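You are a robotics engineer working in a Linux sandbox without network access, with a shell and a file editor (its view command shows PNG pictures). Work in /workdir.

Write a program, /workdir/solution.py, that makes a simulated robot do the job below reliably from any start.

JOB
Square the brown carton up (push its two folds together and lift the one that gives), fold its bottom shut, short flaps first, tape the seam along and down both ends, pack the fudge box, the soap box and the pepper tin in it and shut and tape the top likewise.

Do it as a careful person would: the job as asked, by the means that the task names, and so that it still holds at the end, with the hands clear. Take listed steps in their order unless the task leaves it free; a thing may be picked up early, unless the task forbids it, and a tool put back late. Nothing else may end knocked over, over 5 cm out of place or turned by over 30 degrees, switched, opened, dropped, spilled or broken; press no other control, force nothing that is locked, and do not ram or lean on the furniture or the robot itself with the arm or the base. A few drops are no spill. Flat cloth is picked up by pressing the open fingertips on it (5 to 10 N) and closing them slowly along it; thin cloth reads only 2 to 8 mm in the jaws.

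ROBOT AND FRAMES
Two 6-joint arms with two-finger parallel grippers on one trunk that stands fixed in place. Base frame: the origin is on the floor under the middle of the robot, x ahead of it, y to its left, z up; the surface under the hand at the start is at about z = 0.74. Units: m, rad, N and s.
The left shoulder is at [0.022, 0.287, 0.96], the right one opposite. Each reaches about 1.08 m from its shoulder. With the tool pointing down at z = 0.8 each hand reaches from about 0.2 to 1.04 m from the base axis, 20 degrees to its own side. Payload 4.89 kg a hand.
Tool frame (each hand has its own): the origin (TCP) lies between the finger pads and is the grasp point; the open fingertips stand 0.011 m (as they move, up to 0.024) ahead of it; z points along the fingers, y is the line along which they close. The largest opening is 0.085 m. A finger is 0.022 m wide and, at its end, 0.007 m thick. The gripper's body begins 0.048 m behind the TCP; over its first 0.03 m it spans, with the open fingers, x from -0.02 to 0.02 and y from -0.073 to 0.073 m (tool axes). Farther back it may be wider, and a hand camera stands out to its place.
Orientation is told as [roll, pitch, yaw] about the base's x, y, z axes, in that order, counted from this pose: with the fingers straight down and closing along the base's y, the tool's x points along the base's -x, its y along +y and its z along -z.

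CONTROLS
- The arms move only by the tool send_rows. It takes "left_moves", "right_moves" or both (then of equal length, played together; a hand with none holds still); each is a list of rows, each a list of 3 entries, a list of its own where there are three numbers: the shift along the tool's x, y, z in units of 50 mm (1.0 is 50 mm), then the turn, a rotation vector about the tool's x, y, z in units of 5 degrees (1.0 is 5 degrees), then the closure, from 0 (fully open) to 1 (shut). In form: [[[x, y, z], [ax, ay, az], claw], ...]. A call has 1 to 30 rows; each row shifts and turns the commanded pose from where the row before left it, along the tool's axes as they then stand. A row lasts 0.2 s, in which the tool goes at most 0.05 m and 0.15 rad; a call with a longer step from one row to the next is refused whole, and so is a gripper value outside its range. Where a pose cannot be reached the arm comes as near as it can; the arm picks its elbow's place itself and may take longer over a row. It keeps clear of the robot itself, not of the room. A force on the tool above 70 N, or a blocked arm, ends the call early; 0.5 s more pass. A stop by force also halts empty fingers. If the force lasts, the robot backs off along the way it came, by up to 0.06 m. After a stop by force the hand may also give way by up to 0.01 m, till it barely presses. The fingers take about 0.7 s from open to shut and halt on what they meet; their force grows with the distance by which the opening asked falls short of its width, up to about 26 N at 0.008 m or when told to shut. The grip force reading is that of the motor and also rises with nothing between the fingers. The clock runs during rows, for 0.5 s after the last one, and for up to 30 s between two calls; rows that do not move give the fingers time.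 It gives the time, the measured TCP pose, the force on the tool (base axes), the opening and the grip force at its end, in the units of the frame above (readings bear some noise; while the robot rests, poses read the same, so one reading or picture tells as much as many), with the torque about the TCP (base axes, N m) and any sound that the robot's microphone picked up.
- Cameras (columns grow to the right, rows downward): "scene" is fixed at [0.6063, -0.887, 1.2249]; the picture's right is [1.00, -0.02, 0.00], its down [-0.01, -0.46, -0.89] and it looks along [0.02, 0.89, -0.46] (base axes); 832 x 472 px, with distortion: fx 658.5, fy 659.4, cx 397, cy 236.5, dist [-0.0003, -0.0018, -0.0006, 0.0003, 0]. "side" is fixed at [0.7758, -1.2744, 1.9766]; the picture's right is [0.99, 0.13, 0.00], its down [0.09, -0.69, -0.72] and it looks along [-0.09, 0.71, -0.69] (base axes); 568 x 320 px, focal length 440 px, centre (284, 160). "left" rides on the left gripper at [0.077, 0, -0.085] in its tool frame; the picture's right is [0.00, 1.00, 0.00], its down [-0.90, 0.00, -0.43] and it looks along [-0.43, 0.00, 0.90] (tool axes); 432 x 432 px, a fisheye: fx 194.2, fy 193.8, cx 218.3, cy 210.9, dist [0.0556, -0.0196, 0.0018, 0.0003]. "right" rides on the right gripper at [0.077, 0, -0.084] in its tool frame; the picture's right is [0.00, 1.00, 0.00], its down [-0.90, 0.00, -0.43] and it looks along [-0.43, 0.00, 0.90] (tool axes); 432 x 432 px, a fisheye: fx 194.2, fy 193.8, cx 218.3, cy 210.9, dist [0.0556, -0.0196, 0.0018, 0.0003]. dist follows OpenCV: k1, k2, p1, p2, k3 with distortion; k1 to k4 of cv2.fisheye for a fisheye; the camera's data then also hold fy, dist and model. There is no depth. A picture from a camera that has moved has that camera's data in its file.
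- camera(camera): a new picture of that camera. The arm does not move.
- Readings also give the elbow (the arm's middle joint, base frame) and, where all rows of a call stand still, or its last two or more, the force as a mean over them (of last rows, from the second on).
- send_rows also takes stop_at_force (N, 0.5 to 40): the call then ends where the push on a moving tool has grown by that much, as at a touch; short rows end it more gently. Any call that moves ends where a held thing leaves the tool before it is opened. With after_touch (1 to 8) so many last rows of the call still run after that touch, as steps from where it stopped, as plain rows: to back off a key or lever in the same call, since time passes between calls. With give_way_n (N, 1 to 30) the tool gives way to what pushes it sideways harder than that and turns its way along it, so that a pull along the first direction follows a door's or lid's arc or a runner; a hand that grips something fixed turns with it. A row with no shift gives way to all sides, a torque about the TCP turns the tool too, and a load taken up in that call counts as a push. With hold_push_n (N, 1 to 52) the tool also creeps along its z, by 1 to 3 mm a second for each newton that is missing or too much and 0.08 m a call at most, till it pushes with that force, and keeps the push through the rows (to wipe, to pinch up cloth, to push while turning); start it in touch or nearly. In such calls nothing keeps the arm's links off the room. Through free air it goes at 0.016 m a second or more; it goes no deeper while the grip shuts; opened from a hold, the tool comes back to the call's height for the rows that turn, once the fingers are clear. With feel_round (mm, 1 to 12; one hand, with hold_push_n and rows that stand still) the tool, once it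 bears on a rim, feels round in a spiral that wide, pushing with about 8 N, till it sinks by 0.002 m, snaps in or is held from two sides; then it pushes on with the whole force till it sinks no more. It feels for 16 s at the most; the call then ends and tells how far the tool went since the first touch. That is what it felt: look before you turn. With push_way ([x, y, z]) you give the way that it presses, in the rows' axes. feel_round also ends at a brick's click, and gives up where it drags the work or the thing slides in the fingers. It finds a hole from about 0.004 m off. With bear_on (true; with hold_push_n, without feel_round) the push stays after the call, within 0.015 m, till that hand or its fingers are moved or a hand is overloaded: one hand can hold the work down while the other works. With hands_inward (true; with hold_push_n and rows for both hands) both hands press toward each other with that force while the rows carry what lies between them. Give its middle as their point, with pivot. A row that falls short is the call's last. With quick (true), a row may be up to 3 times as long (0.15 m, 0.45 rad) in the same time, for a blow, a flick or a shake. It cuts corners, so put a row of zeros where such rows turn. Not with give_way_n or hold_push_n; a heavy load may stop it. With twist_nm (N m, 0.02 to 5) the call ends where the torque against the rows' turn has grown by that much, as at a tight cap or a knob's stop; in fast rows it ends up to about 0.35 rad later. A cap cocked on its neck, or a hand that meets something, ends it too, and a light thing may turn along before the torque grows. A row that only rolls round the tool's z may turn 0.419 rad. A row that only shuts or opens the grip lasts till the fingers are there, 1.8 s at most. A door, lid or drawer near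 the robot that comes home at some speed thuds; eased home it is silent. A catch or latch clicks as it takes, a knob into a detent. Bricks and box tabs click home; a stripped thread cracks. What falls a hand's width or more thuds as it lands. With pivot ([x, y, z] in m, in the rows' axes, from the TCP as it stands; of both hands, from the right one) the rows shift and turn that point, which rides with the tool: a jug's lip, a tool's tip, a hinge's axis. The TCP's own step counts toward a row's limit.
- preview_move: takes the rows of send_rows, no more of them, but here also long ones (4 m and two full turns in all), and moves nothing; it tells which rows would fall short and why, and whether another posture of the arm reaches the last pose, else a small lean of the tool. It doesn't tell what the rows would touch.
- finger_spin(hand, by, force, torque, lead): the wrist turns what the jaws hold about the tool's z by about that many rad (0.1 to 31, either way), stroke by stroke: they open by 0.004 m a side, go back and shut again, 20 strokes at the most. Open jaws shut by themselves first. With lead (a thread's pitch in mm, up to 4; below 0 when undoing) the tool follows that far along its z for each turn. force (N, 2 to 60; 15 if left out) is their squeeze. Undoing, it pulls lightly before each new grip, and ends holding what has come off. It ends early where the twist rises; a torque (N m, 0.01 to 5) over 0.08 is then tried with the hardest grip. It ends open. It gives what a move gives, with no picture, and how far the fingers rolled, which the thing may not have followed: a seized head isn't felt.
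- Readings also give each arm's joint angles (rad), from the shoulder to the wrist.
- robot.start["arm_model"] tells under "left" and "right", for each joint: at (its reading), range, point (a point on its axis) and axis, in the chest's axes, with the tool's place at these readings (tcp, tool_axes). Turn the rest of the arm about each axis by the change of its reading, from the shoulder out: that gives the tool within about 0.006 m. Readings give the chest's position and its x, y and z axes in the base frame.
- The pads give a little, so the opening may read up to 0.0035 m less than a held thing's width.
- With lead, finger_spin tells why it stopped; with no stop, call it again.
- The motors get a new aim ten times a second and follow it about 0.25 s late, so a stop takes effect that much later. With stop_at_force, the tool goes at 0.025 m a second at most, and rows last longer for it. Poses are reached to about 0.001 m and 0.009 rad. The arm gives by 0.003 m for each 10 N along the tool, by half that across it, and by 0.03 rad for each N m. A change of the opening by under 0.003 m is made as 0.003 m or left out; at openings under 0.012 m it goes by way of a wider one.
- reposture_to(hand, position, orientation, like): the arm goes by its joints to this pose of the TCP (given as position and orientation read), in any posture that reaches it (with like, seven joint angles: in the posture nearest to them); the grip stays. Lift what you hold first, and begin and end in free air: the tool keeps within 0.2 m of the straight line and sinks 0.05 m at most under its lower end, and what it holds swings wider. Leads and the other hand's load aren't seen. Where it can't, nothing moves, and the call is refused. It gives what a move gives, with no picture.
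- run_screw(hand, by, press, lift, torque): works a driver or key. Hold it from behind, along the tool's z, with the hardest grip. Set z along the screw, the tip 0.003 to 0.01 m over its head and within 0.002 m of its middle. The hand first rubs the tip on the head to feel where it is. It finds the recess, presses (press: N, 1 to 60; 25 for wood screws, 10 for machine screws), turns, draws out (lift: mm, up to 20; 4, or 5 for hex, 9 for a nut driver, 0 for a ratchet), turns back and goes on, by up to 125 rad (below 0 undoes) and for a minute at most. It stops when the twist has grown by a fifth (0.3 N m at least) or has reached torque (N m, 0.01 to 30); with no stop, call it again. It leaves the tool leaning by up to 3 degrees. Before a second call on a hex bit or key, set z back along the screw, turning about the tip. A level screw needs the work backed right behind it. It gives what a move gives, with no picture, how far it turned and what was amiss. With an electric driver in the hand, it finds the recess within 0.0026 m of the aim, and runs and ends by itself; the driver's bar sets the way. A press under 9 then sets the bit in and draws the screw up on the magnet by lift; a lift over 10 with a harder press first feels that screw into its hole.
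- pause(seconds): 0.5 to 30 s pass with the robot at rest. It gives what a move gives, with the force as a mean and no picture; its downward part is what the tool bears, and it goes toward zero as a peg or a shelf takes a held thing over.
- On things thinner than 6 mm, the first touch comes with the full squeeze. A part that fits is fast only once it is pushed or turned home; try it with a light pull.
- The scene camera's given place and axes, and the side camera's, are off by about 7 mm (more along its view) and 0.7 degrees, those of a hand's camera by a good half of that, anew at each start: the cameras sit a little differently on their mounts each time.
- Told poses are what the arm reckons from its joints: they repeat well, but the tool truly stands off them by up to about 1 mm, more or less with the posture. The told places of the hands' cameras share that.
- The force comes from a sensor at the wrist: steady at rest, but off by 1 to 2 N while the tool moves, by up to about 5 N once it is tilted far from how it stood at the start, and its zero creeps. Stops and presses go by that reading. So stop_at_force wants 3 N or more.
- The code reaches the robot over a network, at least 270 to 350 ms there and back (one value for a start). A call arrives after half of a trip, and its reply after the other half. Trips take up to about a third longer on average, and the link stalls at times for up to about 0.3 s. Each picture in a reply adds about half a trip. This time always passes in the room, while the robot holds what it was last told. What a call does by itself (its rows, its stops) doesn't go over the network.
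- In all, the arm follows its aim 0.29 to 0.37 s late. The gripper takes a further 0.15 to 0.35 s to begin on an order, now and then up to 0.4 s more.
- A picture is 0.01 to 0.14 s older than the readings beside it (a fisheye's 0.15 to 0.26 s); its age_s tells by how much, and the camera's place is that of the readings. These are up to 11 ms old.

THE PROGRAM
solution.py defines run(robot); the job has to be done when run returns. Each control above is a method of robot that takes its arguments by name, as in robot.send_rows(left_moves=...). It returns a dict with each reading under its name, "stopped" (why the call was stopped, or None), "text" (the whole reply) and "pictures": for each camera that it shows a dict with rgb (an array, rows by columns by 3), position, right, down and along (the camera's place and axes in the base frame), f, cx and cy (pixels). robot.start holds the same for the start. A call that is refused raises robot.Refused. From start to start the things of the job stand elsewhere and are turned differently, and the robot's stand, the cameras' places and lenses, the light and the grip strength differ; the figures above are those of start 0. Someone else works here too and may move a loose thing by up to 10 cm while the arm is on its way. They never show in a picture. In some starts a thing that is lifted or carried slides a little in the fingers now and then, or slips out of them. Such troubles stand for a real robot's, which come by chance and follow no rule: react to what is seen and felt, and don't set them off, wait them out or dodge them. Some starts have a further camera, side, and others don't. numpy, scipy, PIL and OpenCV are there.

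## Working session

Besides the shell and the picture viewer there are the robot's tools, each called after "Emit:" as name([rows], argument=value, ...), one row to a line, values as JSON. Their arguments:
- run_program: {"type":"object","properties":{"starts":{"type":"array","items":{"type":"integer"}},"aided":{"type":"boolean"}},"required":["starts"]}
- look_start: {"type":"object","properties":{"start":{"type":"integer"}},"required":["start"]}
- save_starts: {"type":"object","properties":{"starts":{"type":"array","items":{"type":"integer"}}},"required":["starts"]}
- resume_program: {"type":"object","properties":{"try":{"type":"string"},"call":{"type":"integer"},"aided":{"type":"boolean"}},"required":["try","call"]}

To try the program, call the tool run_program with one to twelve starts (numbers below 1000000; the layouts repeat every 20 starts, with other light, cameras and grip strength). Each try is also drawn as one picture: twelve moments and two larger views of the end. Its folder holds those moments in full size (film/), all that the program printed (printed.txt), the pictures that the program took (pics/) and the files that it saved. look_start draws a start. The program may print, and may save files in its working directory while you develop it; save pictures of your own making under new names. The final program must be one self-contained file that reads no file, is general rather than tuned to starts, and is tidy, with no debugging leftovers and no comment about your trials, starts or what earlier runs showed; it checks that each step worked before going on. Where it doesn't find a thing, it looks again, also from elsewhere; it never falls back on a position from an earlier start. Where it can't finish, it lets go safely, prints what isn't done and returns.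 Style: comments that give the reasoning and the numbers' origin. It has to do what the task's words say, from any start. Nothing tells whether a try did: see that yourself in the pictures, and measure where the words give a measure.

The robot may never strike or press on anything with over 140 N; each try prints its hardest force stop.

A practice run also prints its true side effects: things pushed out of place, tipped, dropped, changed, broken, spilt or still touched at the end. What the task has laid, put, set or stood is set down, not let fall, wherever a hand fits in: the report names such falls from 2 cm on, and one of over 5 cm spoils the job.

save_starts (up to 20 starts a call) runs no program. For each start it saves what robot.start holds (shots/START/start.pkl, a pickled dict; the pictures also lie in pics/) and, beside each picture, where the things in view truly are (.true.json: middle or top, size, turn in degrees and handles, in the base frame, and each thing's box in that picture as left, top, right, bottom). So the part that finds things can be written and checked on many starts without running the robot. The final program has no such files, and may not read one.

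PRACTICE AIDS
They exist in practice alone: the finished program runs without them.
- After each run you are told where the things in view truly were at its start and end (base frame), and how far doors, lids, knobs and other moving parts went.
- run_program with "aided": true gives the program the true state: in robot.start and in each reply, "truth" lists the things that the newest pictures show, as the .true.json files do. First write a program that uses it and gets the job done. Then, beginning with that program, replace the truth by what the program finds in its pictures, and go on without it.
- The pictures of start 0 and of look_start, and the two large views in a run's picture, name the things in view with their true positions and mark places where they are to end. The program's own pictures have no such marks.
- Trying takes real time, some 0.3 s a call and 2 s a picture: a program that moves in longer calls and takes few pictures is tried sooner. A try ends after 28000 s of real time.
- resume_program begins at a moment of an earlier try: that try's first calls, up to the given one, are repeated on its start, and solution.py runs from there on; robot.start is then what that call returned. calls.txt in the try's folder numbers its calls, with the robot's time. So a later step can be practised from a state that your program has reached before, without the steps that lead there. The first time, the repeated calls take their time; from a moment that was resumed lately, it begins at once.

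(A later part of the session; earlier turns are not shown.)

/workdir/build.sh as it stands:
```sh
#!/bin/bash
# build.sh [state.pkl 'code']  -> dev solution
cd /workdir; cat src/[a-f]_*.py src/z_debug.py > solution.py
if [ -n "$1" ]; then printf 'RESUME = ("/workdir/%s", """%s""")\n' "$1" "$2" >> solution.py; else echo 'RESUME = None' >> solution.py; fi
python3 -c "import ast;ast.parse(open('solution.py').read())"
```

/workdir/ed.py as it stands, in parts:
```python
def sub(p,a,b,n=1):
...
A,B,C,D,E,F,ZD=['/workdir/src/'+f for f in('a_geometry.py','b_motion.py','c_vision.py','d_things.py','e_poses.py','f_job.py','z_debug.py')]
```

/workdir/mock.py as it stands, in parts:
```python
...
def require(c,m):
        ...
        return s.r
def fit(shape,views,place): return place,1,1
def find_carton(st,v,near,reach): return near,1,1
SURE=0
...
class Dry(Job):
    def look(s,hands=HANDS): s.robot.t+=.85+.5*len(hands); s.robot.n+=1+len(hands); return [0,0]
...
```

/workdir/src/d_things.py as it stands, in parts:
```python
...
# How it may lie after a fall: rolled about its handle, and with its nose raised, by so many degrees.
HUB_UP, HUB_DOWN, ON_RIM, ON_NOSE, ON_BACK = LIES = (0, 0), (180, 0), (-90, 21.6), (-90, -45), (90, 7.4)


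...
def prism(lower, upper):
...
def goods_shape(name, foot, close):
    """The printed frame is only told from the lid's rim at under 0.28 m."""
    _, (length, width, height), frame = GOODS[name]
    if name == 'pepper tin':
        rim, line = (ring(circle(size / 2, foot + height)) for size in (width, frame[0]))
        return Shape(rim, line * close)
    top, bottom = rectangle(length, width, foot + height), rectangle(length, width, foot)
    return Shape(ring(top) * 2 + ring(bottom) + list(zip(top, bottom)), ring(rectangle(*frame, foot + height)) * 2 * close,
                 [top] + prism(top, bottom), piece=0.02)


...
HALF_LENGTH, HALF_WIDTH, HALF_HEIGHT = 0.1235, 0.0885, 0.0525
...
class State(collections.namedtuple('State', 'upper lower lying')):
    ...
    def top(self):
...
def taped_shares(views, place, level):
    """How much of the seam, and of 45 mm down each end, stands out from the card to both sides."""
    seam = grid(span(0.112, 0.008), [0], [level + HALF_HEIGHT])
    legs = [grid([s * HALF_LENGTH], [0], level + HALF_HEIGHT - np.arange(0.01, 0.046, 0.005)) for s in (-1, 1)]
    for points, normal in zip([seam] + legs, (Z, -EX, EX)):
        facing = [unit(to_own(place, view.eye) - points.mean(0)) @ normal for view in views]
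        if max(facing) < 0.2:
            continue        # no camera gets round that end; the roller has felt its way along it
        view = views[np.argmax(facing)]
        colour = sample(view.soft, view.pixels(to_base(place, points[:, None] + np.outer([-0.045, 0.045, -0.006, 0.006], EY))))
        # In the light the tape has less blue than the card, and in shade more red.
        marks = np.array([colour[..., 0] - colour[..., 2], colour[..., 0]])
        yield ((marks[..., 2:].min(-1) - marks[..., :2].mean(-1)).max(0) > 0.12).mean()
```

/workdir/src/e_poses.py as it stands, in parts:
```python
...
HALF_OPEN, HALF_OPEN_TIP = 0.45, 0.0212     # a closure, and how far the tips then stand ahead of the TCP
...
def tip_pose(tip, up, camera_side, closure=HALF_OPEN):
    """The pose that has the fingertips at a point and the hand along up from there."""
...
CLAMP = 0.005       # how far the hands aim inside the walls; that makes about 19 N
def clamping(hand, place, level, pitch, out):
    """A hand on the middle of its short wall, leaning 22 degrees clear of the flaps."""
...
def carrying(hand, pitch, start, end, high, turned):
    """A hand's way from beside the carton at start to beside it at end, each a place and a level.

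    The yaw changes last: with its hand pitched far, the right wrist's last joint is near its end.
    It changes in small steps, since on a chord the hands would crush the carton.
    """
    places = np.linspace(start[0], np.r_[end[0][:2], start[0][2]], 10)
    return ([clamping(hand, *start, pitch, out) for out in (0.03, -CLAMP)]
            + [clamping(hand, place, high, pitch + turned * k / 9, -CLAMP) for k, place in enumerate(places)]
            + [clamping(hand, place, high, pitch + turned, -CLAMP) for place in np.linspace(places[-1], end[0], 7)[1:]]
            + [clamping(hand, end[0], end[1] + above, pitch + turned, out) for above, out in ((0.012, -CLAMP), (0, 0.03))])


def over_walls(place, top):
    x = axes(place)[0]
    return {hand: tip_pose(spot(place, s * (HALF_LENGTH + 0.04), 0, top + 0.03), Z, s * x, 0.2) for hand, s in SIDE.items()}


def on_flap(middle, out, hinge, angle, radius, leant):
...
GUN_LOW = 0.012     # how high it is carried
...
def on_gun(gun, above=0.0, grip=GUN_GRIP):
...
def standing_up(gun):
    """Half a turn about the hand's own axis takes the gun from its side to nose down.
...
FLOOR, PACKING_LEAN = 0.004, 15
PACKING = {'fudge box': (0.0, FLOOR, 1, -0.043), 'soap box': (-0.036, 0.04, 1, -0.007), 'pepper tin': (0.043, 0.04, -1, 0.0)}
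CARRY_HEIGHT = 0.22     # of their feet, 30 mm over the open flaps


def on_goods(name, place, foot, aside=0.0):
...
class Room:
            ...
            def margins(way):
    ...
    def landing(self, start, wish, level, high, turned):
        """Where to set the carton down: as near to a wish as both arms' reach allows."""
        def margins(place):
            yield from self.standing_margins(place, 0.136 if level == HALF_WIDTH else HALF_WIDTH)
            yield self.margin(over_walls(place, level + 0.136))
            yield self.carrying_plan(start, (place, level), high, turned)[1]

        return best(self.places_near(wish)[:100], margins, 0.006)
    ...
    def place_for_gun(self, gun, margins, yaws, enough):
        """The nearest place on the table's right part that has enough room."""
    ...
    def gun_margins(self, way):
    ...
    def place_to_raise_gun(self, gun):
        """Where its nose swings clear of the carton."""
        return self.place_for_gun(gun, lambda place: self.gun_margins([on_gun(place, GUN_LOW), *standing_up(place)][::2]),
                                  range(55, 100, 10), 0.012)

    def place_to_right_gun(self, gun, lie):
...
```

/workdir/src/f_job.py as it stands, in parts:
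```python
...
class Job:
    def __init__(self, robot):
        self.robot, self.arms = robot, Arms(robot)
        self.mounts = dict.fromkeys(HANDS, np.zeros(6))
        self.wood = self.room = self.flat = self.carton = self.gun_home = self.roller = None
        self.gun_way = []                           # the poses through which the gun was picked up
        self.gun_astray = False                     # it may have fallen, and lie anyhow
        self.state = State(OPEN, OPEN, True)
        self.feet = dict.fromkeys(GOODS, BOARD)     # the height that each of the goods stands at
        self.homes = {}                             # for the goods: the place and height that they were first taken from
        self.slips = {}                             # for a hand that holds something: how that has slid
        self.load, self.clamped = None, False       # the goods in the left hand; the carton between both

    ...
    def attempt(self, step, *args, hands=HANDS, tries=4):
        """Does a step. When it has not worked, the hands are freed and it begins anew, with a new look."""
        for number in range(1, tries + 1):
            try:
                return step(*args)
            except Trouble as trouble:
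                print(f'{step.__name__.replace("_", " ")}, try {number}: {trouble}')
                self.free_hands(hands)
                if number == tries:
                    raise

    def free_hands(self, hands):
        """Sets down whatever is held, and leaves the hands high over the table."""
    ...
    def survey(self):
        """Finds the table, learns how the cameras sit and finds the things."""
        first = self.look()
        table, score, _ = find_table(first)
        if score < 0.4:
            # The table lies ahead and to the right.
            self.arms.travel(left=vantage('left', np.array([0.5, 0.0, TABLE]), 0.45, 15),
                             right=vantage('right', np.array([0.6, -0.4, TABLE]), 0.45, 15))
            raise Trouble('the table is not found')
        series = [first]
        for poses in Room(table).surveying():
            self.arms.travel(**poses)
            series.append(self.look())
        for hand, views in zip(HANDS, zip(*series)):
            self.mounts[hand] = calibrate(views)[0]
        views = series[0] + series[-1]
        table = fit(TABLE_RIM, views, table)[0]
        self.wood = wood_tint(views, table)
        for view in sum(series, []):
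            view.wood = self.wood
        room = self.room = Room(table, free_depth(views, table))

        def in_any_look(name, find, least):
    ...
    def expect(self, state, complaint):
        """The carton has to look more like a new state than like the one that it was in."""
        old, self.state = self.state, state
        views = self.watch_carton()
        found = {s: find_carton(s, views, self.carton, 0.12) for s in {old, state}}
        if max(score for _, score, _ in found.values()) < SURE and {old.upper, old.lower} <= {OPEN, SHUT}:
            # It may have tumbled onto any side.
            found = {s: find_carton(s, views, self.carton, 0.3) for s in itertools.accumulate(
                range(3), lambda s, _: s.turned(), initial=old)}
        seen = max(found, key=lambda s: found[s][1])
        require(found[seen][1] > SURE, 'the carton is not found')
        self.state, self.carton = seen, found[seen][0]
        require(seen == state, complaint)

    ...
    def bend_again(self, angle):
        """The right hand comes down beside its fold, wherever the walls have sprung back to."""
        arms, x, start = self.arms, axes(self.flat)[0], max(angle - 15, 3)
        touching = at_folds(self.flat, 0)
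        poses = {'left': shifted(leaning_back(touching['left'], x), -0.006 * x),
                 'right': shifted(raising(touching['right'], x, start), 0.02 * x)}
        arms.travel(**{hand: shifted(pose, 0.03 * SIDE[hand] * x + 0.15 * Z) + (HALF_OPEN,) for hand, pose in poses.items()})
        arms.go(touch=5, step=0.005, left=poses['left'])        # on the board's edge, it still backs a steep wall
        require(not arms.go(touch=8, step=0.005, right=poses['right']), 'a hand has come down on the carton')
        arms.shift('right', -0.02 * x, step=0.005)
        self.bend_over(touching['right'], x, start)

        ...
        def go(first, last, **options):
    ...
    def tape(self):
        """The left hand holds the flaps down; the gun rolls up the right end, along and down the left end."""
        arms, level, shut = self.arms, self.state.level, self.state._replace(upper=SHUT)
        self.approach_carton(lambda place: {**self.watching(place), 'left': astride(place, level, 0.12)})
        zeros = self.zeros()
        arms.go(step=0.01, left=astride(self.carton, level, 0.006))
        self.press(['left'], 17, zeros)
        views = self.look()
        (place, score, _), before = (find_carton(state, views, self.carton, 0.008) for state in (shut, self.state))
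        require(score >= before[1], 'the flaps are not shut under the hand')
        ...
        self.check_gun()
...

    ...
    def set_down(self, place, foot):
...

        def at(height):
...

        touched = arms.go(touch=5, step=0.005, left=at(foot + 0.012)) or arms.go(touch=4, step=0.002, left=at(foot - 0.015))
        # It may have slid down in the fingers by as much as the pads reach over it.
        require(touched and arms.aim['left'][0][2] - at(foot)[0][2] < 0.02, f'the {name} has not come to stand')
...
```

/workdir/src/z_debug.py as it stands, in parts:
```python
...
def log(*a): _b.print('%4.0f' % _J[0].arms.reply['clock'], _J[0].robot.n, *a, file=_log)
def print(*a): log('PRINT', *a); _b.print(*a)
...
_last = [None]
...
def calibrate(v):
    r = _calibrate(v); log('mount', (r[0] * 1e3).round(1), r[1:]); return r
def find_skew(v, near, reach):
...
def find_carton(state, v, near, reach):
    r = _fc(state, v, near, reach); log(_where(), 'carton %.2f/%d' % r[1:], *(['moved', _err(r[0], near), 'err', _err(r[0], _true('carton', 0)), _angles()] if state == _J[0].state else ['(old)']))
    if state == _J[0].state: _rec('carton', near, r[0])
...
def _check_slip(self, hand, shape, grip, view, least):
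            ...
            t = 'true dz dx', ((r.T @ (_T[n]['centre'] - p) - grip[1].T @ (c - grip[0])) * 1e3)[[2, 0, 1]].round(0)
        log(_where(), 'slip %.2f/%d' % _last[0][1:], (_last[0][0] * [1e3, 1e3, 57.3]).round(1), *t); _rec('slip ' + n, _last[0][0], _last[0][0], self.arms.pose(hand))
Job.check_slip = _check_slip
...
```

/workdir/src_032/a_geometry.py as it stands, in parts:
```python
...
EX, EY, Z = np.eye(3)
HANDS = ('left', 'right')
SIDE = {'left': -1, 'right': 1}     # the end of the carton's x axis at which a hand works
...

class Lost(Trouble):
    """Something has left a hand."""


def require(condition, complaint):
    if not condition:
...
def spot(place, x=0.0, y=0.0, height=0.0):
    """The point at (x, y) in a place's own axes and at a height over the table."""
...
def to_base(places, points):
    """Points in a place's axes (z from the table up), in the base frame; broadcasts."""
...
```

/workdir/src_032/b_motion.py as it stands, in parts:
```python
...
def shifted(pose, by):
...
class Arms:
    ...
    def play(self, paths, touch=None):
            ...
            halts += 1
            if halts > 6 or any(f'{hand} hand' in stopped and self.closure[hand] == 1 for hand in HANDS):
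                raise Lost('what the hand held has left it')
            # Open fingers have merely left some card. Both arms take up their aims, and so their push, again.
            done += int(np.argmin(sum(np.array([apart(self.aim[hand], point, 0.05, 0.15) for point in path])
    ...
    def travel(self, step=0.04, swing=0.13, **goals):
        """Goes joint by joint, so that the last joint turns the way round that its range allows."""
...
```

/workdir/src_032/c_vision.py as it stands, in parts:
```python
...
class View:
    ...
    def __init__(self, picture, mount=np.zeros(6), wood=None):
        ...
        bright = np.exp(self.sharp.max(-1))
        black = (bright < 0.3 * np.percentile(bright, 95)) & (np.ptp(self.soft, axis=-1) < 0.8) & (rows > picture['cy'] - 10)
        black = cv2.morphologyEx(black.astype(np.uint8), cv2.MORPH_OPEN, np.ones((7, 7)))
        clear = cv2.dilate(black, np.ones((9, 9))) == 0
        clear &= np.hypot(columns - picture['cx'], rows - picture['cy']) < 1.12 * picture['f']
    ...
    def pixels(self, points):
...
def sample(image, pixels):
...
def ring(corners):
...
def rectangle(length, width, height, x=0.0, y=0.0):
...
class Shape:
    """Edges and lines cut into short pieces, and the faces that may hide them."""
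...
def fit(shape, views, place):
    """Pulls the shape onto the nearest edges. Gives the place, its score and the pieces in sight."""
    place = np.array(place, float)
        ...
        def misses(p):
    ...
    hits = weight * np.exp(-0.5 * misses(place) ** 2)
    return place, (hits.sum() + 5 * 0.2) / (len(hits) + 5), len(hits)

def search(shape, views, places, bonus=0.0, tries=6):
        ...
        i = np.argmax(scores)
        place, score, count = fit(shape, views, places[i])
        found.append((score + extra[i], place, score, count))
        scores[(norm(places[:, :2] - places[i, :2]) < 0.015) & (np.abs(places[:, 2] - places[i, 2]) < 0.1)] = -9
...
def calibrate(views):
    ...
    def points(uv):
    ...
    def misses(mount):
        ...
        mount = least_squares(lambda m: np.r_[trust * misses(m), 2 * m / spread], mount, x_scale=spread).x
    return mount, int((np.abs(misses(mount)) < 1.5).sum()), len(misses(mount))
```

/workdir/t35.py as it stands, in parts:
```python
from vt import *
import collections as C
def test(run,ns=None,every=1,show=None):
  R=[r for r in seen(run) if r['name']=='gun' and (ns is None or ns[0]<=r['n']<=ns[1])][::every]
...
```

```bash
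cd /workdir && rm -rf src_047 && cp -r src src_047 && python3 - <<'E'
from ed import *
import re
sub(A,'''class Lost(Trouble):
    """Something has left a hand."""


''','')
sub(B,'''            if halts > 6 or any(f'{hand} hand' in stopped and self.closure[hand] == 1 for hand in HANDS):
                raise Lost('what the hand held has left it')
''','''            holding = any(f'{hand} hand' in stopped and self.closure[hand] == 1 for hand in HANDS)
            require(halts <= 6 and not holding, 'what the hand held has left it')
''')
sub(C,'''        black = (bright < 0.3 * np.percentile(bright, 95)) & (np.ptp(self.soft, axis=-1) < 0.8) & (rows > picture['cy'] - 10)
''','''        black = (bright < 0.3 * np.percentile(bright, 95)) & (np.ptp(self.soft, axis=-1) < 0.8)
        black &= rows > picture['cy'] - 10
''')
sub(C,'Gives the place, its score and the pieces in sight.','Gives the place and its score, from 0 to 1.')
sub(C,'(len(hits) + 5), len(hits)','(len(hits) + 5)')
sub(C,'place, score, count = fit(','place, score = fit(')
sub(C,'place, score, count))','place, score))')
sub(C,'    return mount, int((np.abs(misses(mount)) < 1.5).sum()), len(misses(mount))','    return mount')
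for p in (D,F):
    s=open(p).read(); s=s.replace('score, _ = find_skew','KEEP')
    s=re.sub(r'score, _ = ','score = ',s); s=s.replace('(place, score, _), before','(place, score), before').replace('for _, score, _ in found','for _, score in found').replace('calibrate(views)[0]','calibrate(views)')
    open(p,'w').write(s)
sub(D,'''    return Shape(ring(top) * 2 + ring(bottom) + list(zip(top, bottom)), ring(rectangle(*frame, foot + height)) * 2 * close,
                 [top] + prism(top, bottom), piece=0.02)
''','''    lines = ring(rectangle(*frame, foot + height)) * 2 * close
    return Shape(ring(top) * 2 + ring(bottom) + list(zip(top, bottom)), lines, [top] + prism(top, bottom), piece=0.02)
''')
sub(D,'''        colour = sample(view.soft, view.pixels(to_base(place, points[:, None] + np.outer([-0.045, 0.045, -0.006, 0.006], EY))))
''','''        across = points[:, None] + np.outer([-0.045, 0.045, -0.006, 0.006], EY)     # the tape is 48 mm wide
        colour = sample(view.soft, view.pixels(to_base(place, across)))
''')
sub(D,'''HUB_UP, HUB_DOWN, ON_RIM, ON_NOSE, ON_BACK = LIES = (0, 0), (180, 0), (-90, 21.6), (-90, -45), (90, 7.4)
''','''HUB_UP, HUB_DOWN, ON_NOSE = (0, 0), (180, 0), (-90, -45)
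LIES = HUB_UP, HUB_DOWN, ON_NOSE, (-90, 21.6), (90, 7.4)       # the last two rest on the handle's end
''')
sub(E,'''            + [clamping(hand, end[0], end[1] + above, pitch + turned, out) for above, out in ((0.012, -CLAMP), (0, 0.03))])
''','''            + [clamping(hand, end[0], end[1] + 0.012, pitch + turned, -CLAMP),
               clamping(hand, *end, pitch + turned, 0.03)])
''')
sub(E,'''    return {hand: tip_pose(spot(place, s * (HALF_LENGTH + 0.04), 0, top + 0.03), Z, s * x, 0.2) for hand, s in SIDE.items()}
''','''    return {hand: tip_pose(spot(place, s * (HALF_LENGTH + 0.04), 0, top + 0.03), Z, s * x, 0.2)
            for hand, s in SIDE.items()}
''')
sub(E,'''PACKING = {'fudge box': (0.0, FLOOR, 1, -0.043), 'soap box': (-0.036, 0.04, 1, -0.007), 'pepper tin': (0.043, 0.04, -1, 0.0)}
''','''PACKING = {'fudge box': (0.0, FLOOR, 1, -0.043),
           'soap box': (-0.036, 0.04, 1, -0.007),
           'pepper tin': (0.043, 0.04, -1, 0.0)}
''')
sub(E,'''        return self.place_for_gun(gun, lambda place: self.gun_margins([on_gun(place, GUN_LOW), *standing_up(place)][::2]),
                                  range(55, 100, 10), 0.012)
''','''        def margins(place):
            return self.gun_margins([on_gun(place, GUN_LOW), *standing_up(place)][::2])

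        return self.place_for_gun(gun, margins, range(55, 100, 10), 0.012)
''')
sub(F,'# for the goods: the place and height that they were first taken from','# the place and height that each of them was first taken from')
sub(F,'''        arms.travel(**{hand: shifted(pose, 0.03 * SIDE[hand] * x + 0.15 * Z) + (HALF_OPEN,) for hand, pose in poses.items()})
''','''        arms.travel(**{hand: shifted(pose, 0.03 * SIDE[hand] * x + 0.15 * Z) + (HALF_OPEN,)
                       for hand, pose in poses.items()})
''')
sub(F,'''        touched = arms.go(touch=5, step=0.005, left=at(foot + 0.012)) or arms.go(touch=4, step=0.002, left=at(foot - 0.015))
''','''        touched = (arms.go(touch=5, step=0.005, left=at(foot + 0.012))
                   or arms.go(touch=4, step=0.002, left=at(foot - 0.015)))
''')
sub(F,'''    except Trouble as trouble:
        job.free_hands(HANDS)
        print(f'Stopped''','''    except Exception as trouble:        # whatever it is, nothing is to stay in a hand
        job.free_hands(HANDS)
        print(f'Stopped''')
sub(A,'import collections\n','''"""Squares a carton up, shuts and tapes its bottom, packs three things in it and shuts and tapes its top.

Everything is found with the two hand cameras, by fitting wire models to their pictures. Both hands
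together open the carton, turn it over and fold its flaps; the left one packs and holds the flaps down,
and the right one works the tape gun. Each step is checked by sight or by force, and where it has not
worked it is begun anew from a new look. Job.stages gives the order.
"""
import collections
''')
s=open(ZD).read()
s=s.replace("log('mount', (r[0] * 1e3).round(1), r[1:])","log('mount', (r * 1e3).round(1))").replace("%.2f/%d' % r[1:]","%.2f' % r[1]").replace("%.2f/%d' % _last[0][1:]","%.2f' % _last[0][1]")
open(ZD,'w').write(s)
sub('mock.py','return place,1,1','return place,1'); sub('mock.py','return near,1,1','return near,1')
E
python3 chk.py | grep -v "unused local\|undefined top"; grep -n ", _ = \|, _)" src/[a-f]_*.py | cut -c1-150; grep -n "/%d" src/z_debug.py; timeout 560 python3 -u mock.py 0 3 8 13 17 2>&1 | tail -40
```

```text
unused run
src/d_things.py:150:    colour, (length, _, height), _ = GOODS[name]
src/d_things.py:240:    base, skew, _ = max((at(skew, base, reach) for skew in range(-78, 7, 6)), key=lambda found: found[2])
src/e_poses.py:217:    u, v, _ = ROLLER - GUN_GRIP[0]
src/e_poses.py:256:    y, _, side, _ = PACKING[name]
src/e_poses.py:509:                x, y, _ = to_own(self.table, to_base(end, HUB))        # its weight is about there
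src/f_job.py:422:            (grip, _), _ = self.gun_room().way_to_move_gun(gun, gun)
src/f_job.py:456:        (grip, goal), _ = self.gun_room().way_to_move_gun(gun, goal)
src/f_job.py:516:        (above, on, _), margin = self.gun_room().way_to_touch([top + 0.06 * Z, top - 0.02 * Z, top + pull])
src/f_job.py:531:            (grip, goal), _ = room.way_to_move_gun(gun, place)
src/f_job.py:751:        along, across, _ = np.abs(to_own(packed(name, self.carton), spot(place)))
 0 845s carries 3 cpu 9
    seek_gun:469<recover_gun:480<spy_gun:427 T arms 26
 3 869s carries 4 cpu 8
    seek_gun:469<recover_gun:480<spy_gun:427 B arms 26
 8 869s carries 4 cpu 7
    pick:706<pack:737 T left fixed ball 32 -2
 13 852s carries 4 cpu 7
 17 872s carries 4 cpu 9
      left fixed ball 24 -12
    seek_gun:469<recover_gun:480<spy_gun:427 B arms 23
```

```bash
cd /workdir && ./build.sh && rm -rf src_048 && cp -r src src_048
```

```text
(no output)
```

Emit:
run_program(starts=[201,202,203,204,208,211,213,217,210,212,207,219], aided=true)

```text
start 201: the program ran to its end; ended at 22 s after 15 calls; force stops 0; side effects: none; picture: runs/048_start201/film.png
truly, at the start (base frame, m): brown carton middle [0.656, -0.165, 0.742], turned -54.0 degrees; fudge box middle [0.406, 0.014, 0.767], turned -38.0 degrees; brown carton inside top [0.62, -0.192, 0.828], turned -54.0 degrees; soap box middle [0.474, 0.1, 0.766], turned -38.0 degrees; pepper tin middle [0.542, 0.186, 0.768], turned -38.0 degrees; brown carton back bottom flap middle [0.681, -0.358, 0.752], turned to 0.0 degrees (shut 90.0, open 0.0); brown carton right bottom flap middle [0.705, -0.384, 0.745], turned to -0.0 degrees (shut 90.0, open 0.0); open gear bag middle [0.654, 0.28, 0.794]; brown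 carton back wall middle [0.757, -0.302, 0.752], turned to 178.0 degrees (shut 90.0, open 0.0); brown carton right wall middle [0.778, -0.331, 0.745], turned to 2.0 degrees (shut 90.0, open 0.0); brown carton front bottom flap middle [0.581, -0.221, 0.742], turned to 0.0 degrees (shut 90.0, open 0.0); brown carton left bottom flap middle [0.563, -0.19, 0.749], turned to 0.0 degrees (shut 90.0, open 0.0); brown carton back top flap middle [0.832, -0.247, 0.752], turned to 0.0 degrees (shut 90.0, open 0.0); narrow board middle [0.474, 0.1, 0.744], turned -38.0 degrees; brown carton right top flap middle [0.85, -0.277, 0.745], turned to -0.0 degrees (shut 90.0, open 0.0); brown carton left wall middle [0.635, -0.137, 0.749], turned to 2.0 degrees (shut 90.0, open 0.0)
truly, at the end (base frame, m): brown carton middle [0.656, -0.165, 0.742], turned -54.0 degrees; fudge box middle [0.406, 0.014, 0.767], turned -38.0 degrees; brown carton inside top [0.62, -0.192, 0.828], turned -54.0 degrees; soap box middle [0.474, 0.1, 0.766], turned -38.0 degrees; pepper tin middle [0.542, 0.186, 0.768], turned -38.0 degrees; red tape gun middle [0.927, -0.444, 0.769], turned 56.0 degrees; brown carton right top flap middle [0.85, -0.277, 0.745], turned to -0.0 degrees (shut 90.0, open 0.0); brown carton right wall middle [0.778, -0.331, 0.745], turned to 2.0 degrees (shut 90.0, open 0.0); brown carton back top flap middle [0.832, -0.247, 0.752], turned to 0.0 degrees (shut 90.0, open 0.0); brown carton back wall middle [0.757, -0.302, 0.752], turned to 178.0 degrees (shut 90.0, open 0.0); brown carton left wall middle [0.635, -0.137, 0.749], turned to 2.0 degrees (shut 90.0, open 0.0); brown carton left bottom flap middle [0.563, -0.19, 0.749], turned to 0.0 degrees (shut 90.0, open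 0.0); brown carton right bottom flap middle [0.705, -0.384, 0.745], turned to -0.0 degrees (shut 90.0, open 0.0); brown carton left top flap middle [0.708, -0.084, 0.749], turned to 0.0 degrees (shut 90.0, open 0.0); brown carton back bottom flap middle [0.681, -0.358, 0.752], turned to 0.0 degrees (shut 90.0, open 0.0); brown carton front bottom flap middle [0.581, -0.221, 0.742], turned to 0.0 degrees (shut 90.0, open 0.0)
truly, parts that move: brown carton back bottom flap turns from 90 (shut) to 0 (open) degrees: 0 at the start, 0 to 0 on the way, 0 at the end; brown carton right bottom flap turns from 90 (shut) to 0 (open) degrees: -0 at the start, -0 to -0 on the way, -0 at the end; brown carton back wall turns from 90 (shut) to 0 (open) degrees: 178 at the start, 178 to 178 on the way, 178 at the end; brown carton right wall turns from 90 (shut) to 0 (open) degrees: 2 at the start, 2 to 2 on the way, 2 at the end; brown carton front bottom flap turns from 90 (shut) to 0 (open) degrees: 0 at the start, 0 to 0 on the way, 0 at the end; brown carton left bottom flap turns from 90 (shut) to 0 (open) degrees: 0 at the start, 0 to 0 on the way, 0 at the end; brown carton back top flap turns from 90 (shut) to 0 (open) degrees: 0 at the start, 0 to 0 on the way, 0 at the end; brown carton right top flap turns from 90 (shut) to 0 (open) degrees: -0 at the start, -0 to -0 on the way, -0 at the end
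FAILED ValueError('too many values to unpack (expected 2)')

start 202: the program ran to its end; ended at 22 s after 15 calls; force stops 0; side effects: none; picture: runs/048_start202/film.png
truly, at the start (base frame, m): brown carton middle [0.637, -0.063, 0.742], turned -46.0 degrees; fudge box middle [0.368, 0.117, 0.767], turned -44.0 degrees; brown carton inside top [0.605, -0.094, 0.828], turned -46.0 degrees; soap box middle [0.445, 0.196, 0.766], turned -44.0 degrees; pepper tin middle [0.522, 0.275, 0.768], turned -44.0 degrees; brown carton left bottom flap middle [0.548, -0.1, 0.749], turned to 0.0 degrees (shut 90.0, open 0.0); brown carton front bottom flap middle [0.569, -0.128, 0.742], turned to 0.0 degrees (shut 90.0, open 0.0); narrow board middle [0.445, 0.196, 0.744], turned -44.0 degrees; brown carton left wall middle [0.612, -0.037, 0.749], turned to 2.0 degrees (shut 90.0, open 0.0); brown carton back bottom flap middle [0.687, -0.25, 0.752], turned to 0.0 degrees (shut 90.0, open 0.0); brown carton right bottom flap middle [0.714, -0.273, 0.745], turned to -0.0 degrees (shut 90.0, open 0.0); brown carton back wall middle [0.755, -0.185, 0.752], turned to 178.0 degrees (shut 90.0, open 0.0); open gear bag middle [0.654, 0.421, 0.794]; brown carton left top flap middle [0.677, 0.025, 0.749], turned to 0.0 degrees (shut 90.0, open 0.0); brown carton front top flap middle [0.704, 0.002, 0.742], turned to 0.0 degrees (shut 90.0, open 0.0); brown carton right wall middle [0.779, -0.21, 0.745], turned to 2.0 degrees (shut 90.0, open 0.0)
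truly, at the end (base frame, m): brown carton middle [0.637, -0.063, 0.742], turned -46.0 degrees; fudge box middle [0.368, 0.117, 0.767], turned -44.0 degrees; brown carton inside top [0.605, -0.094, 0.828], turned -46.0 degrees; soap box middle [0.445, 0.196, 0.766], turned -44.0 degrees; pepper tin middle [0.522, 0.275, 0.768], turned -44.0 degrees; red tape gun middle [0.928, -0.293, 0.769], turned 42.0 degrees; brown carton right top flap middle [0.844, -0.148, 0.745], turned to -0.0 degrees (shut 90.0, open 0.0); brown carton back top flap middle [0.822, -0.12, 0.752], turned to 0.0 degrees (shut 90.0, open 0.0); brown carton right wall middle [0.779, -0.21, 0.745], turned to 2.0 degrees (shut 90.0, open 0.0); brown carton back wall middle [0.755, -0.185, 0.752], turned to 178.0 degrees (shut 90.0, open 0.0); brown carton left wall middle [0.612, -0.037, 0.749], turned to 2.0 degrees (shut 90.0, open 0.0); brown carton left top flap middle [0.677, 0.025, 0.749], turned to 0.0 degrees (shut 90.0, open 0.0); brown carton right bottom flap middle [0.714, -0.273, 0.745], turned to -0.0 degrees (shut 90.0, open 0.0); brown carton left bottom flap middle [0.548, -0.1, 0.749], turned to 0.0 degrees (shut 90.0, open 0.0); brown carton front top flap middle [0.704, 0.002, 0.742], turned to 0.0 degrees (shut 90.0, open 0.0); brown carton back bottom flap middle [0.687, -0.25, 0.752], turned to 0.0 degrees (shut 90.0, open 0.0)
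truly, parts that move: brown carton left bottom flap turns from 90 (shut) to 0 (open) degrees: 0 at the start, 0 to 0 on the way, 0 at the end; brown carton front bottom flap turns from 90 (shut) to 0 (open) degrees: 0 at the start, 0 to 0 on the way, 0 at the end; brown carton left wall turns from 90 (shut) to 0 (open) degrees: 2 at the start, 2 to 2 on the way, 2 at the end; brown carton back bottom flap turns from 90 (shut) to 0 (open) degrees: 0 at the start, 0 to 0 on the way, 0 at the end; brown carton right bottom flap turns from 90 (shut) to 0 (open) degrees: -0 at the start, -0 to -0 on the way, -0 at the end; brown carton back wall turns from 90 (shut) to 0 (open) degrees: 178 at the start, 178 to 178 on the way, 178 at the end; brown carton left top flap turns from 90 (shut) to 0 (open) degrees: 0 at the start, 0 to 0 on the way, 0 at the end; brown carton front top flap turns from 90 (shut) to 0 (open) degrees: 0 at the start, 0 to 0 on the way, 0 at the end
FAILED ValueError('too many values to unpack (expected 2)')

start 203: the program ran to its end; ended at 22 s after 15 calls; force stops 0; side effects: none; picture: runs/048_start203/film.png
truly, at the start (base frame, m): brown carton middle [0.646, -0.095, 0.742], turned -49.0 degrees; fudge box middle [0.581, 0.199, 0.767], turned 133.0 degrees; brown carton inside top [0.612, -0.125, 0.828], turned -49.0 degrees; soap box middle [0.5, 0.124, 0.766], turned 133.0 degrees; pepper tin middle [0.419, 0.049, 0.768], turned 133.0 degrees; open gear bag middle [0.69, 0.386, 0.794]; narrow board middle [0.5, 0.124, 0.744], turned 133.0 degrees; brown carton back bottom flap middle [0.687, -0.285, 0.752], turned to 0.0 degrees (shut 90.0, open 0.0); carton leaflet middle [0.9, 0.154, 0.873], turned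 -42.0 degrees; brown carton left top flap middle [0.691, -0.01, 0.749], turned to 0.0 degrees (shut 90.0, open 0.0); brown carton right bottom flap middle [0.712, -0.309, 0.745], turned to -0.0 degrees (shut 90.0, open 0.0); brown carton back wall middle [0.757, -0.224, 0.752], turned to 178.0 degrees (shut 90.0, open 0.0); brown carton front top flap middle [0.717, -0.034, 0.742], turned to 0.0 degrees (shut 90.0, open 0.0); brown carton front bottom flap middle [0.575, -0.157, 0.742], turned to 0.0 degrees (shut 90.0, open 0.0); brown carton left wall middle [0.623, -0.069, 0.749], turned to 2.0 degrees (shut 90.0, open 0.0); brown carton right wall middle [0.781, -0.25, 0.745], turned to 2.0 degrees (shut 90.0, open 0.0)
truly, at the end (base frame, m): fudge box middle [0.581, 0.199, 0.767], turned 133.0 degrees; brown carton inside top [0.612, -0.125, 0.828], turned -49.0 degrees; soap box middle [0.5, 0.124, 0.766], turned 133.0 degrees; pepper tin middle [0.419, 0.049, 0.768], turned 133.0 degrees; red tape gun middle [0.947, -0.318, 0.769], turned 69.0 degrees; brown carton right top flap middle [0.848, -0.191, 0.745], turned to -0.0 degrees (shut 90.0, open 0.0); brown carton back top flap middle [0.828, -0.162, 0.752], turned to 0.0 degrees (shut 90.0, open 0.0); brown carton left top flap middle [0.691, -0.01, 0.749], turned to 0.0 degrees (shut 90.0, open 0.0); brown carton left wall middle [0.623, -0.069, 0.749], turned to 2.0 degrees (shut 90.0, open 0.0); brown carton right wall middle [0.781, -0.25, 0.745], turned to 2.0 degrees (shut 90.0, open 0.0); brown carton back wall middle [0.757, -0.224, 0.752], turned to 178.0 degrees (shut 90.0, open 0.0); narrow board middle [0.5, 0.124, 0.744], turned 133.0 degrees; brown carton front top flap middle [0.717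, -0.034, 0.742], turned to 0.0 degrees (shut 90.0, open 0.0); brown carton left bottom flap middle [0.555, -0.128, 0.749], turned to 0.0 degrees (shut 90.0, open 0.0); brown carton right bottom flap middle [0.712, -0.309, 0.745], turned to -0.0 degrees (shut 90.0, open 0.0); brown carton back bottom flap middle [0.687, -0.285, 0.752], turned to 0.0 degrees (shut 90.0, open 0.0)
truly, parts that move: brown carton back bottom flap turns from 90 (shut) to 0 (open) degrees: 0 at the start, 0 to 0 on the way, 0 at the end; brown carton left top flap turns from 90 (shut) to 0 (open) degrees: 0 at the start, 0 to 0 on the way, 0 at the end; brown carton right bottom flap turns from 90 (shut) to 0 (open) degrees: -0 at the start, -0 to -0 on the way, -0 at the end; brown carton back wall turns from 90 (shut) to 0 (open) degrees: 178 at the start, 178 to 178 on the way, 178 at the end; brown carton front top flap turns from 90 (shut) to 0 (open) degrees: 0 at the start, 0 to 0 on the way, 0 at the end; brown carton front bottom flap turns from 90 (shut) to 0 (open) degrees: 0 at the start, 0 to 0 on the way, 0 at the end; brown carton left wall turns from 90 (shut) to 0 (open) degrees: 2 at the start, 2 to 2 on the way, 2 at the end; brown carton right wall turns from 90 (shut) to 0 (open) degrees: 2 at the start, 2 to 2 on the way, 2 at the end
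FAILED ValueError('too many values to unpack (expected 2)')

start 204: the program ran to its end; ended at 22 s after 15 calls; force stops 0; side effects: none; picture: runs/048_start204/film.png
truly, at the start (base frame, m): brown carton middle [0.644, -0.081, 0.742], turned -17.0 degrees; fudge box middle [0.402, 0.008, 0.767], turned -36.0 degrees; brown carton inside top [0.631, -0.124, 0.828], turned -17.0 degrees; soap box middle [0.468, 0.097, 0.766], turned -36.0 degrees; pepper tin middle [0.533, 0.185, 0.768], turned -36.0 degrees; open gear bag middle [0.654, 0.35, 0.794]; brown carton left top flap middle [0.635, 0.015, 0.749], turned to 0.0 degrees (shut 90.0, open 0.0); narrow board middle [0.468, 0.097, 0.744], turned -36.0 degrees; brown carton front top flap middle [0.67, 0.009, 0.742], turned to 0.0 degrees (shut 90.0, open 0.0); carton leaflet middle [0.92, 0.171, 0.873], turned -47.0 degrees; brown carton left wall middle [0.61, -0.071, 0.749], turned to 2.0 degrees (shut 90.0, open 0.0); brown carton left bottom flap middle [0.584, -0.158, 0.749], turned to 0.0 degrees (shut 90.0, open 0.0); brown carton front bottom flap middle [0.617, -0.171, 0.742], turned to 0.0 degrees (shut 90.0, open 0.0); brown carton back top flap middle [0.833, -0.04, 0.752], turned to 0.0 degrees (shut 90.0, open 0.0); brown carton back bottom flap middle [0.78, -0.22, 0.752], turned to 0.0 degrees (shut 90.0, open 0.0); brown carton right bottom flap middle [0.815, -0.226, 0.745], turned to -0.0 degrees (shut 90.0, open 0.0)
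truly, at the end (base frame, m): fudge box middle [0.402, 0.008, 0.767], turned -36.0 degrees; brown carton inside top [0.631, -0.124, 0.828], turned -17.0 degrees; soap box middle [0.468, 0.097, 0.766], turned -36.0 degrees; pepper tin middle [0.533, 0.185, 0.768], turned -36.0 degrees; red tape gun middle [0.921, -0.385, 0.769], turned 40.0 degrees; brown carton right bottom flap middle [0.815, -0.226, 0.745], turned to -0.0 degrees (shut 90.0, open 0.0); brown carton left top flap middle [0.635, 0.015, 0.749], turned to 0.0 degrees (shut 90.0, open 0.0); brown carton back bottom flap middle [0.78, -0.22, 0.752], turned to 0.0 degrees (shut 90.0, open 0.0); brown carton left wall middle [0.61, -0.071, 0.749], turned to 2.0 degrees (shut 90.0, open 0.0); brown carton front top flap middle [0.67, 0.009, 0.742], turned to 0.0 degrees (shut 90.0, open 0.0); narrow board middle [0.468, 0.097, 0.744], turned -36.0 degrees; brown carton right wall middle [0.84, -0.14, 0.745], turned to 2.0 degrees (shut 90.0, open 0.0); brown carton back wall middle [0.807, -0.13, 0.752], turned to 178.0 degrees (shut 90.0, open 0.0); brown carton left bottom flap middle [0.584, -0.158, 0.749], turned to 0.0 degrees (shut 90.0, open 0.0); brown carton front bottom flap middle [0.617, -0.171, 0.742], turned to 0.0 degrees (shut 90.0, open 0.0); brown carton right top flap middle [0.866, -0.053, 0.745], turned to -0.0 degrees (shut 90.0, open 0.0)
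truly, parts that move: brown carton left top flap turns from 90 (shut) to 0 (open) degrees: 0 at the start, 0 to 0 on the way, 0 at the end; brown carton front top flap turns from 90 (shut) to 0 (open) degrees: 0 at the start, 0 to 0 on the way, 0 at the end; brown carton left wall turns from 90 (shut) to 0 (open) degrees: 2 at the start, 2 to 2 on the way, 2 at the end; brown carton left bottom flap turns from 90 (shut) to 0 (open) degrees: 0 at the start, 0 to 0 on the way, 0 at the end; brown carton front bottom flap turns from 90 (shut) to 0 (open) degrees: 0 at the start, 0 to 0 on the way, 0 at the end; brown carton back top flap turns from 90 (shut) to 0 (open) degrees: 0 at the start, 0 to 0 on the way, 0 at the end; brown carton back bottom flap turns from 90 (shut) to 0 (open) degrees: 0 at the start, 0 to 0 on the way, 0 at the end; brown carton right bottom flap turns from 90 (shut) to 0 (open) degrees: -0 at the start, -0 to -0 on the way, -0 at the end
FAILED ValueError('too many values to unpack (expected 2)')

start 208: the program ran to its end; ended at 22 s after 15 calls; force stops 0; side effects: none; picture: runs/048_start208/film.png
truly, at the start (base frame, m): brown carton middle [0.622, -0.053, 0.742], turned -50.0 degrees; fudge box middle [0.521, 0.309, 0.767], turned 134.0 degrees; brown carton inside top [0.588, -0.081, 0.828], turned -50.0 degrees; soap box middle [0.442, 0.233, 0.766], turned 134.0 degrees; pepper tin middle [0.363, 0.156, 0.768], turned 134.0 degrees; brown carton back bottom flap middle [0.659, -0.243, 0.752], turned to 0.0 degrees (shut 90.0, open 0.0); brown carton front bottom flap middle [0.55, -0.113, 0.742], turned to 0.0 degrees (shut 90.0, open 0.0); brown carton left bottom flap middle [0.53, -0.083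, 0.749], turned to 0.0 degrees (shut 90.0, open 0.0); brown carton back wall middle [0.731, -0.183, 0.752], turned to 178.0 degrees (shut 90.0, open 0.0); brown carton left wall middle [0.599, -0.026, 0.749], turned to 2.0 degrees (shut 90.0, open 0.0); brown carton right bottom flap middle [0.684, -0.268, 0.745], turned to -0.0 degrees (shut 90.0, open 0.0); open gear bag middle [0.619, 0.386, 0.794]; brown carton right wall middle [0.753, -0.21, 0.745], turned to 2.0 degrees (shut 90.0, open 0.0); brown carton back top flap middle [0.803, -0.123, 0.752], turned to 0.0 degrees (shut 90.0, open 0.0); brown carton front top flap middle [0.694, 0.008, 0.742], turned to 0.0 degrees (shut 90.0, open 0.0); brown carton left top flap middle [0.668, 0.032, 0.749], turned to 0.0 degrees (shut 90.0, open 0.0)
truly, at the end (base frame, m): brown carton middle [0.622, -0.053, 0.742], turned -50.0 degrees; fudge box middle [0.521, 0.309, 0.767], turned 134.0 degrees; brown carton inside top [0.588, -0.081, 0.828], turned -50.0 degrees; soap box middle [0.442, 0.233, 0.766], turned 134.0 degrees; pepper tin middle [0.363, 0.156, 0.768], turned 134.0 degrees; red tape gun middle [0.874, -0.309, 0.769], turned 43.0 degrees; brown carton right wall middle [0.753, -0.21, 0.745], turned to 2.0 degrees (shut 90.0, open 0.0); brown carton back wall middle [0.731, -0.183, 0.752], turned to 178.0 degrees (shut 90.0, open 0.0); brown carton left wall middle [0.599, -0.026, 0.749], turned to 2.0 degrees (shut 90.0, open 0.0); brown carton back top flap middle [0.803, -0.123, 0.752], turned to 0.0 degrees (shut 90.0, open 0.0); brown carton left bottom flap middle [0.53, -0.083, 0.749], turned to 0.0 degrees (shut 90.0, open 0.0); brown carton right bottom flap middle [0.684, -0.268, 0.745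], turned to -0.0 degrees (shut 90.0, open 0.0); brown carton left top flap middle [0.668, 0.032, 0.749], turned to 0.0 degrees (shut 90.0, open 0.0); brown carton back bottom flap middle [0.659, -0.243, 0.752], turned to 0.0 degrees (shut 90.0, open 0.0); brown carton front bottom flap middle [0.55, -0.113, 0.742], turned to 0.0 degrees (shut 90.0, open 0.0); brown carton front top flap middle [0.694, 0.008, 0.742], turned to 0.0 degrees (shut 90.0, open 0.0)
truly, parts that move: brown carton back bottom flap turns from 90 (shut) to 0 (open) degrees: 0 at the start, 0 to 0 on the way, 0 at the end; brown carton front bottom flap turns from 90 (shut) to 0 (open) degrees: 0 at the start, 0 to 0 on the way, 0 at the end; brown carton left bottom flap turns from 90 (shut) to 0 (open) degrees: 0 at the start, 0 to 0 on the way, 0 at the end; brown carton back wall turns from 90 (shut) to 0 (open) degrees: 178 at the start, 178 to 178 on the way, 178 at the end; brown carton left wall turns from 90 (shut) to 0 (open) degrees: 2 at the start, 2 to 2 on the way, 2 at the end; brown carton right bottom flap turns from 90 (shut) to 0 (open) degrees: -0 at the start, -0 to -0 on the way, -0 at the end; brown carton right wall turns from 90 (shut) to 0 (open) degrees: 2 at the start, 2 to 2 on the way, 2 at the end; brown carton back top flap turns from 90 (shut) to 0 (open) degrees: 0 at the start, 0 to 0 on the way, 0 at the end
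FAILED ValueError('too many values to unpack (expected 2)')

start 211: the program ran to its end; ended at 23 s after 15 calls; force stops 0; side effects: none; picture: runs/048_start211/film.png
truly, at the start (base frame, m): brown carton middle [0.612, -0.04, 0.742], turned -41.0 degrees; fudge box middle [0.35, 0.058, 0.767], turned -52.0 degrees; brown carton inside top [0.583, -0.073, 0.828], turned -41.0 degrees; soap box middle [0.437, 0.125, 0.766], turned -52.0 degrees; pepper tin middle [0.524, 0.193, 0.768], turned -52.0 degrees; brown carton back bottom flap middle [0.678, -0.222, 0.752], turned to 0.0 degrees (shut 90.0, open 0.0); brown carton right bottom flap middle [0.707, -0.243, 0.745], turned to -0.0 degrees (shut 90.0, open 0.0); open gear bag middle [0.619, 0.386, 0.794]; brown carton back wall middle [0.74, -0.152, 0.752], turned to 178.0 degrees (shut 90.0, open 0.0); brown carton right wall middle [0.766, -0.175, 0.745], turned to 2.0 degrees (shut 90.0, open 0.0); brown carton front bottom flap middle [0.55, -0.11, 0.742], turned to 0.0 degrees (shut 90.0, open 0.0); narrow board middle [0.437, 0.125, 0.744], turned -52.0 degrees; brown carton left bottom flap middle [0.527, -0.084, 0.749], turned to 0.0 degrees (shut 90.0, open 0.0); red tape gun middle [0.854, -0.293, 0.769], turned 33.0 degrees; brown carton back top flap middle [0.802, -0.081, 0.752], turned to 0.0 degrees (shut 90.0, open 0.0); brown carton left wall middle [0.586, -0.016, 0.749], turned to 2.0 degrees (shut 90.0, open 0.0)
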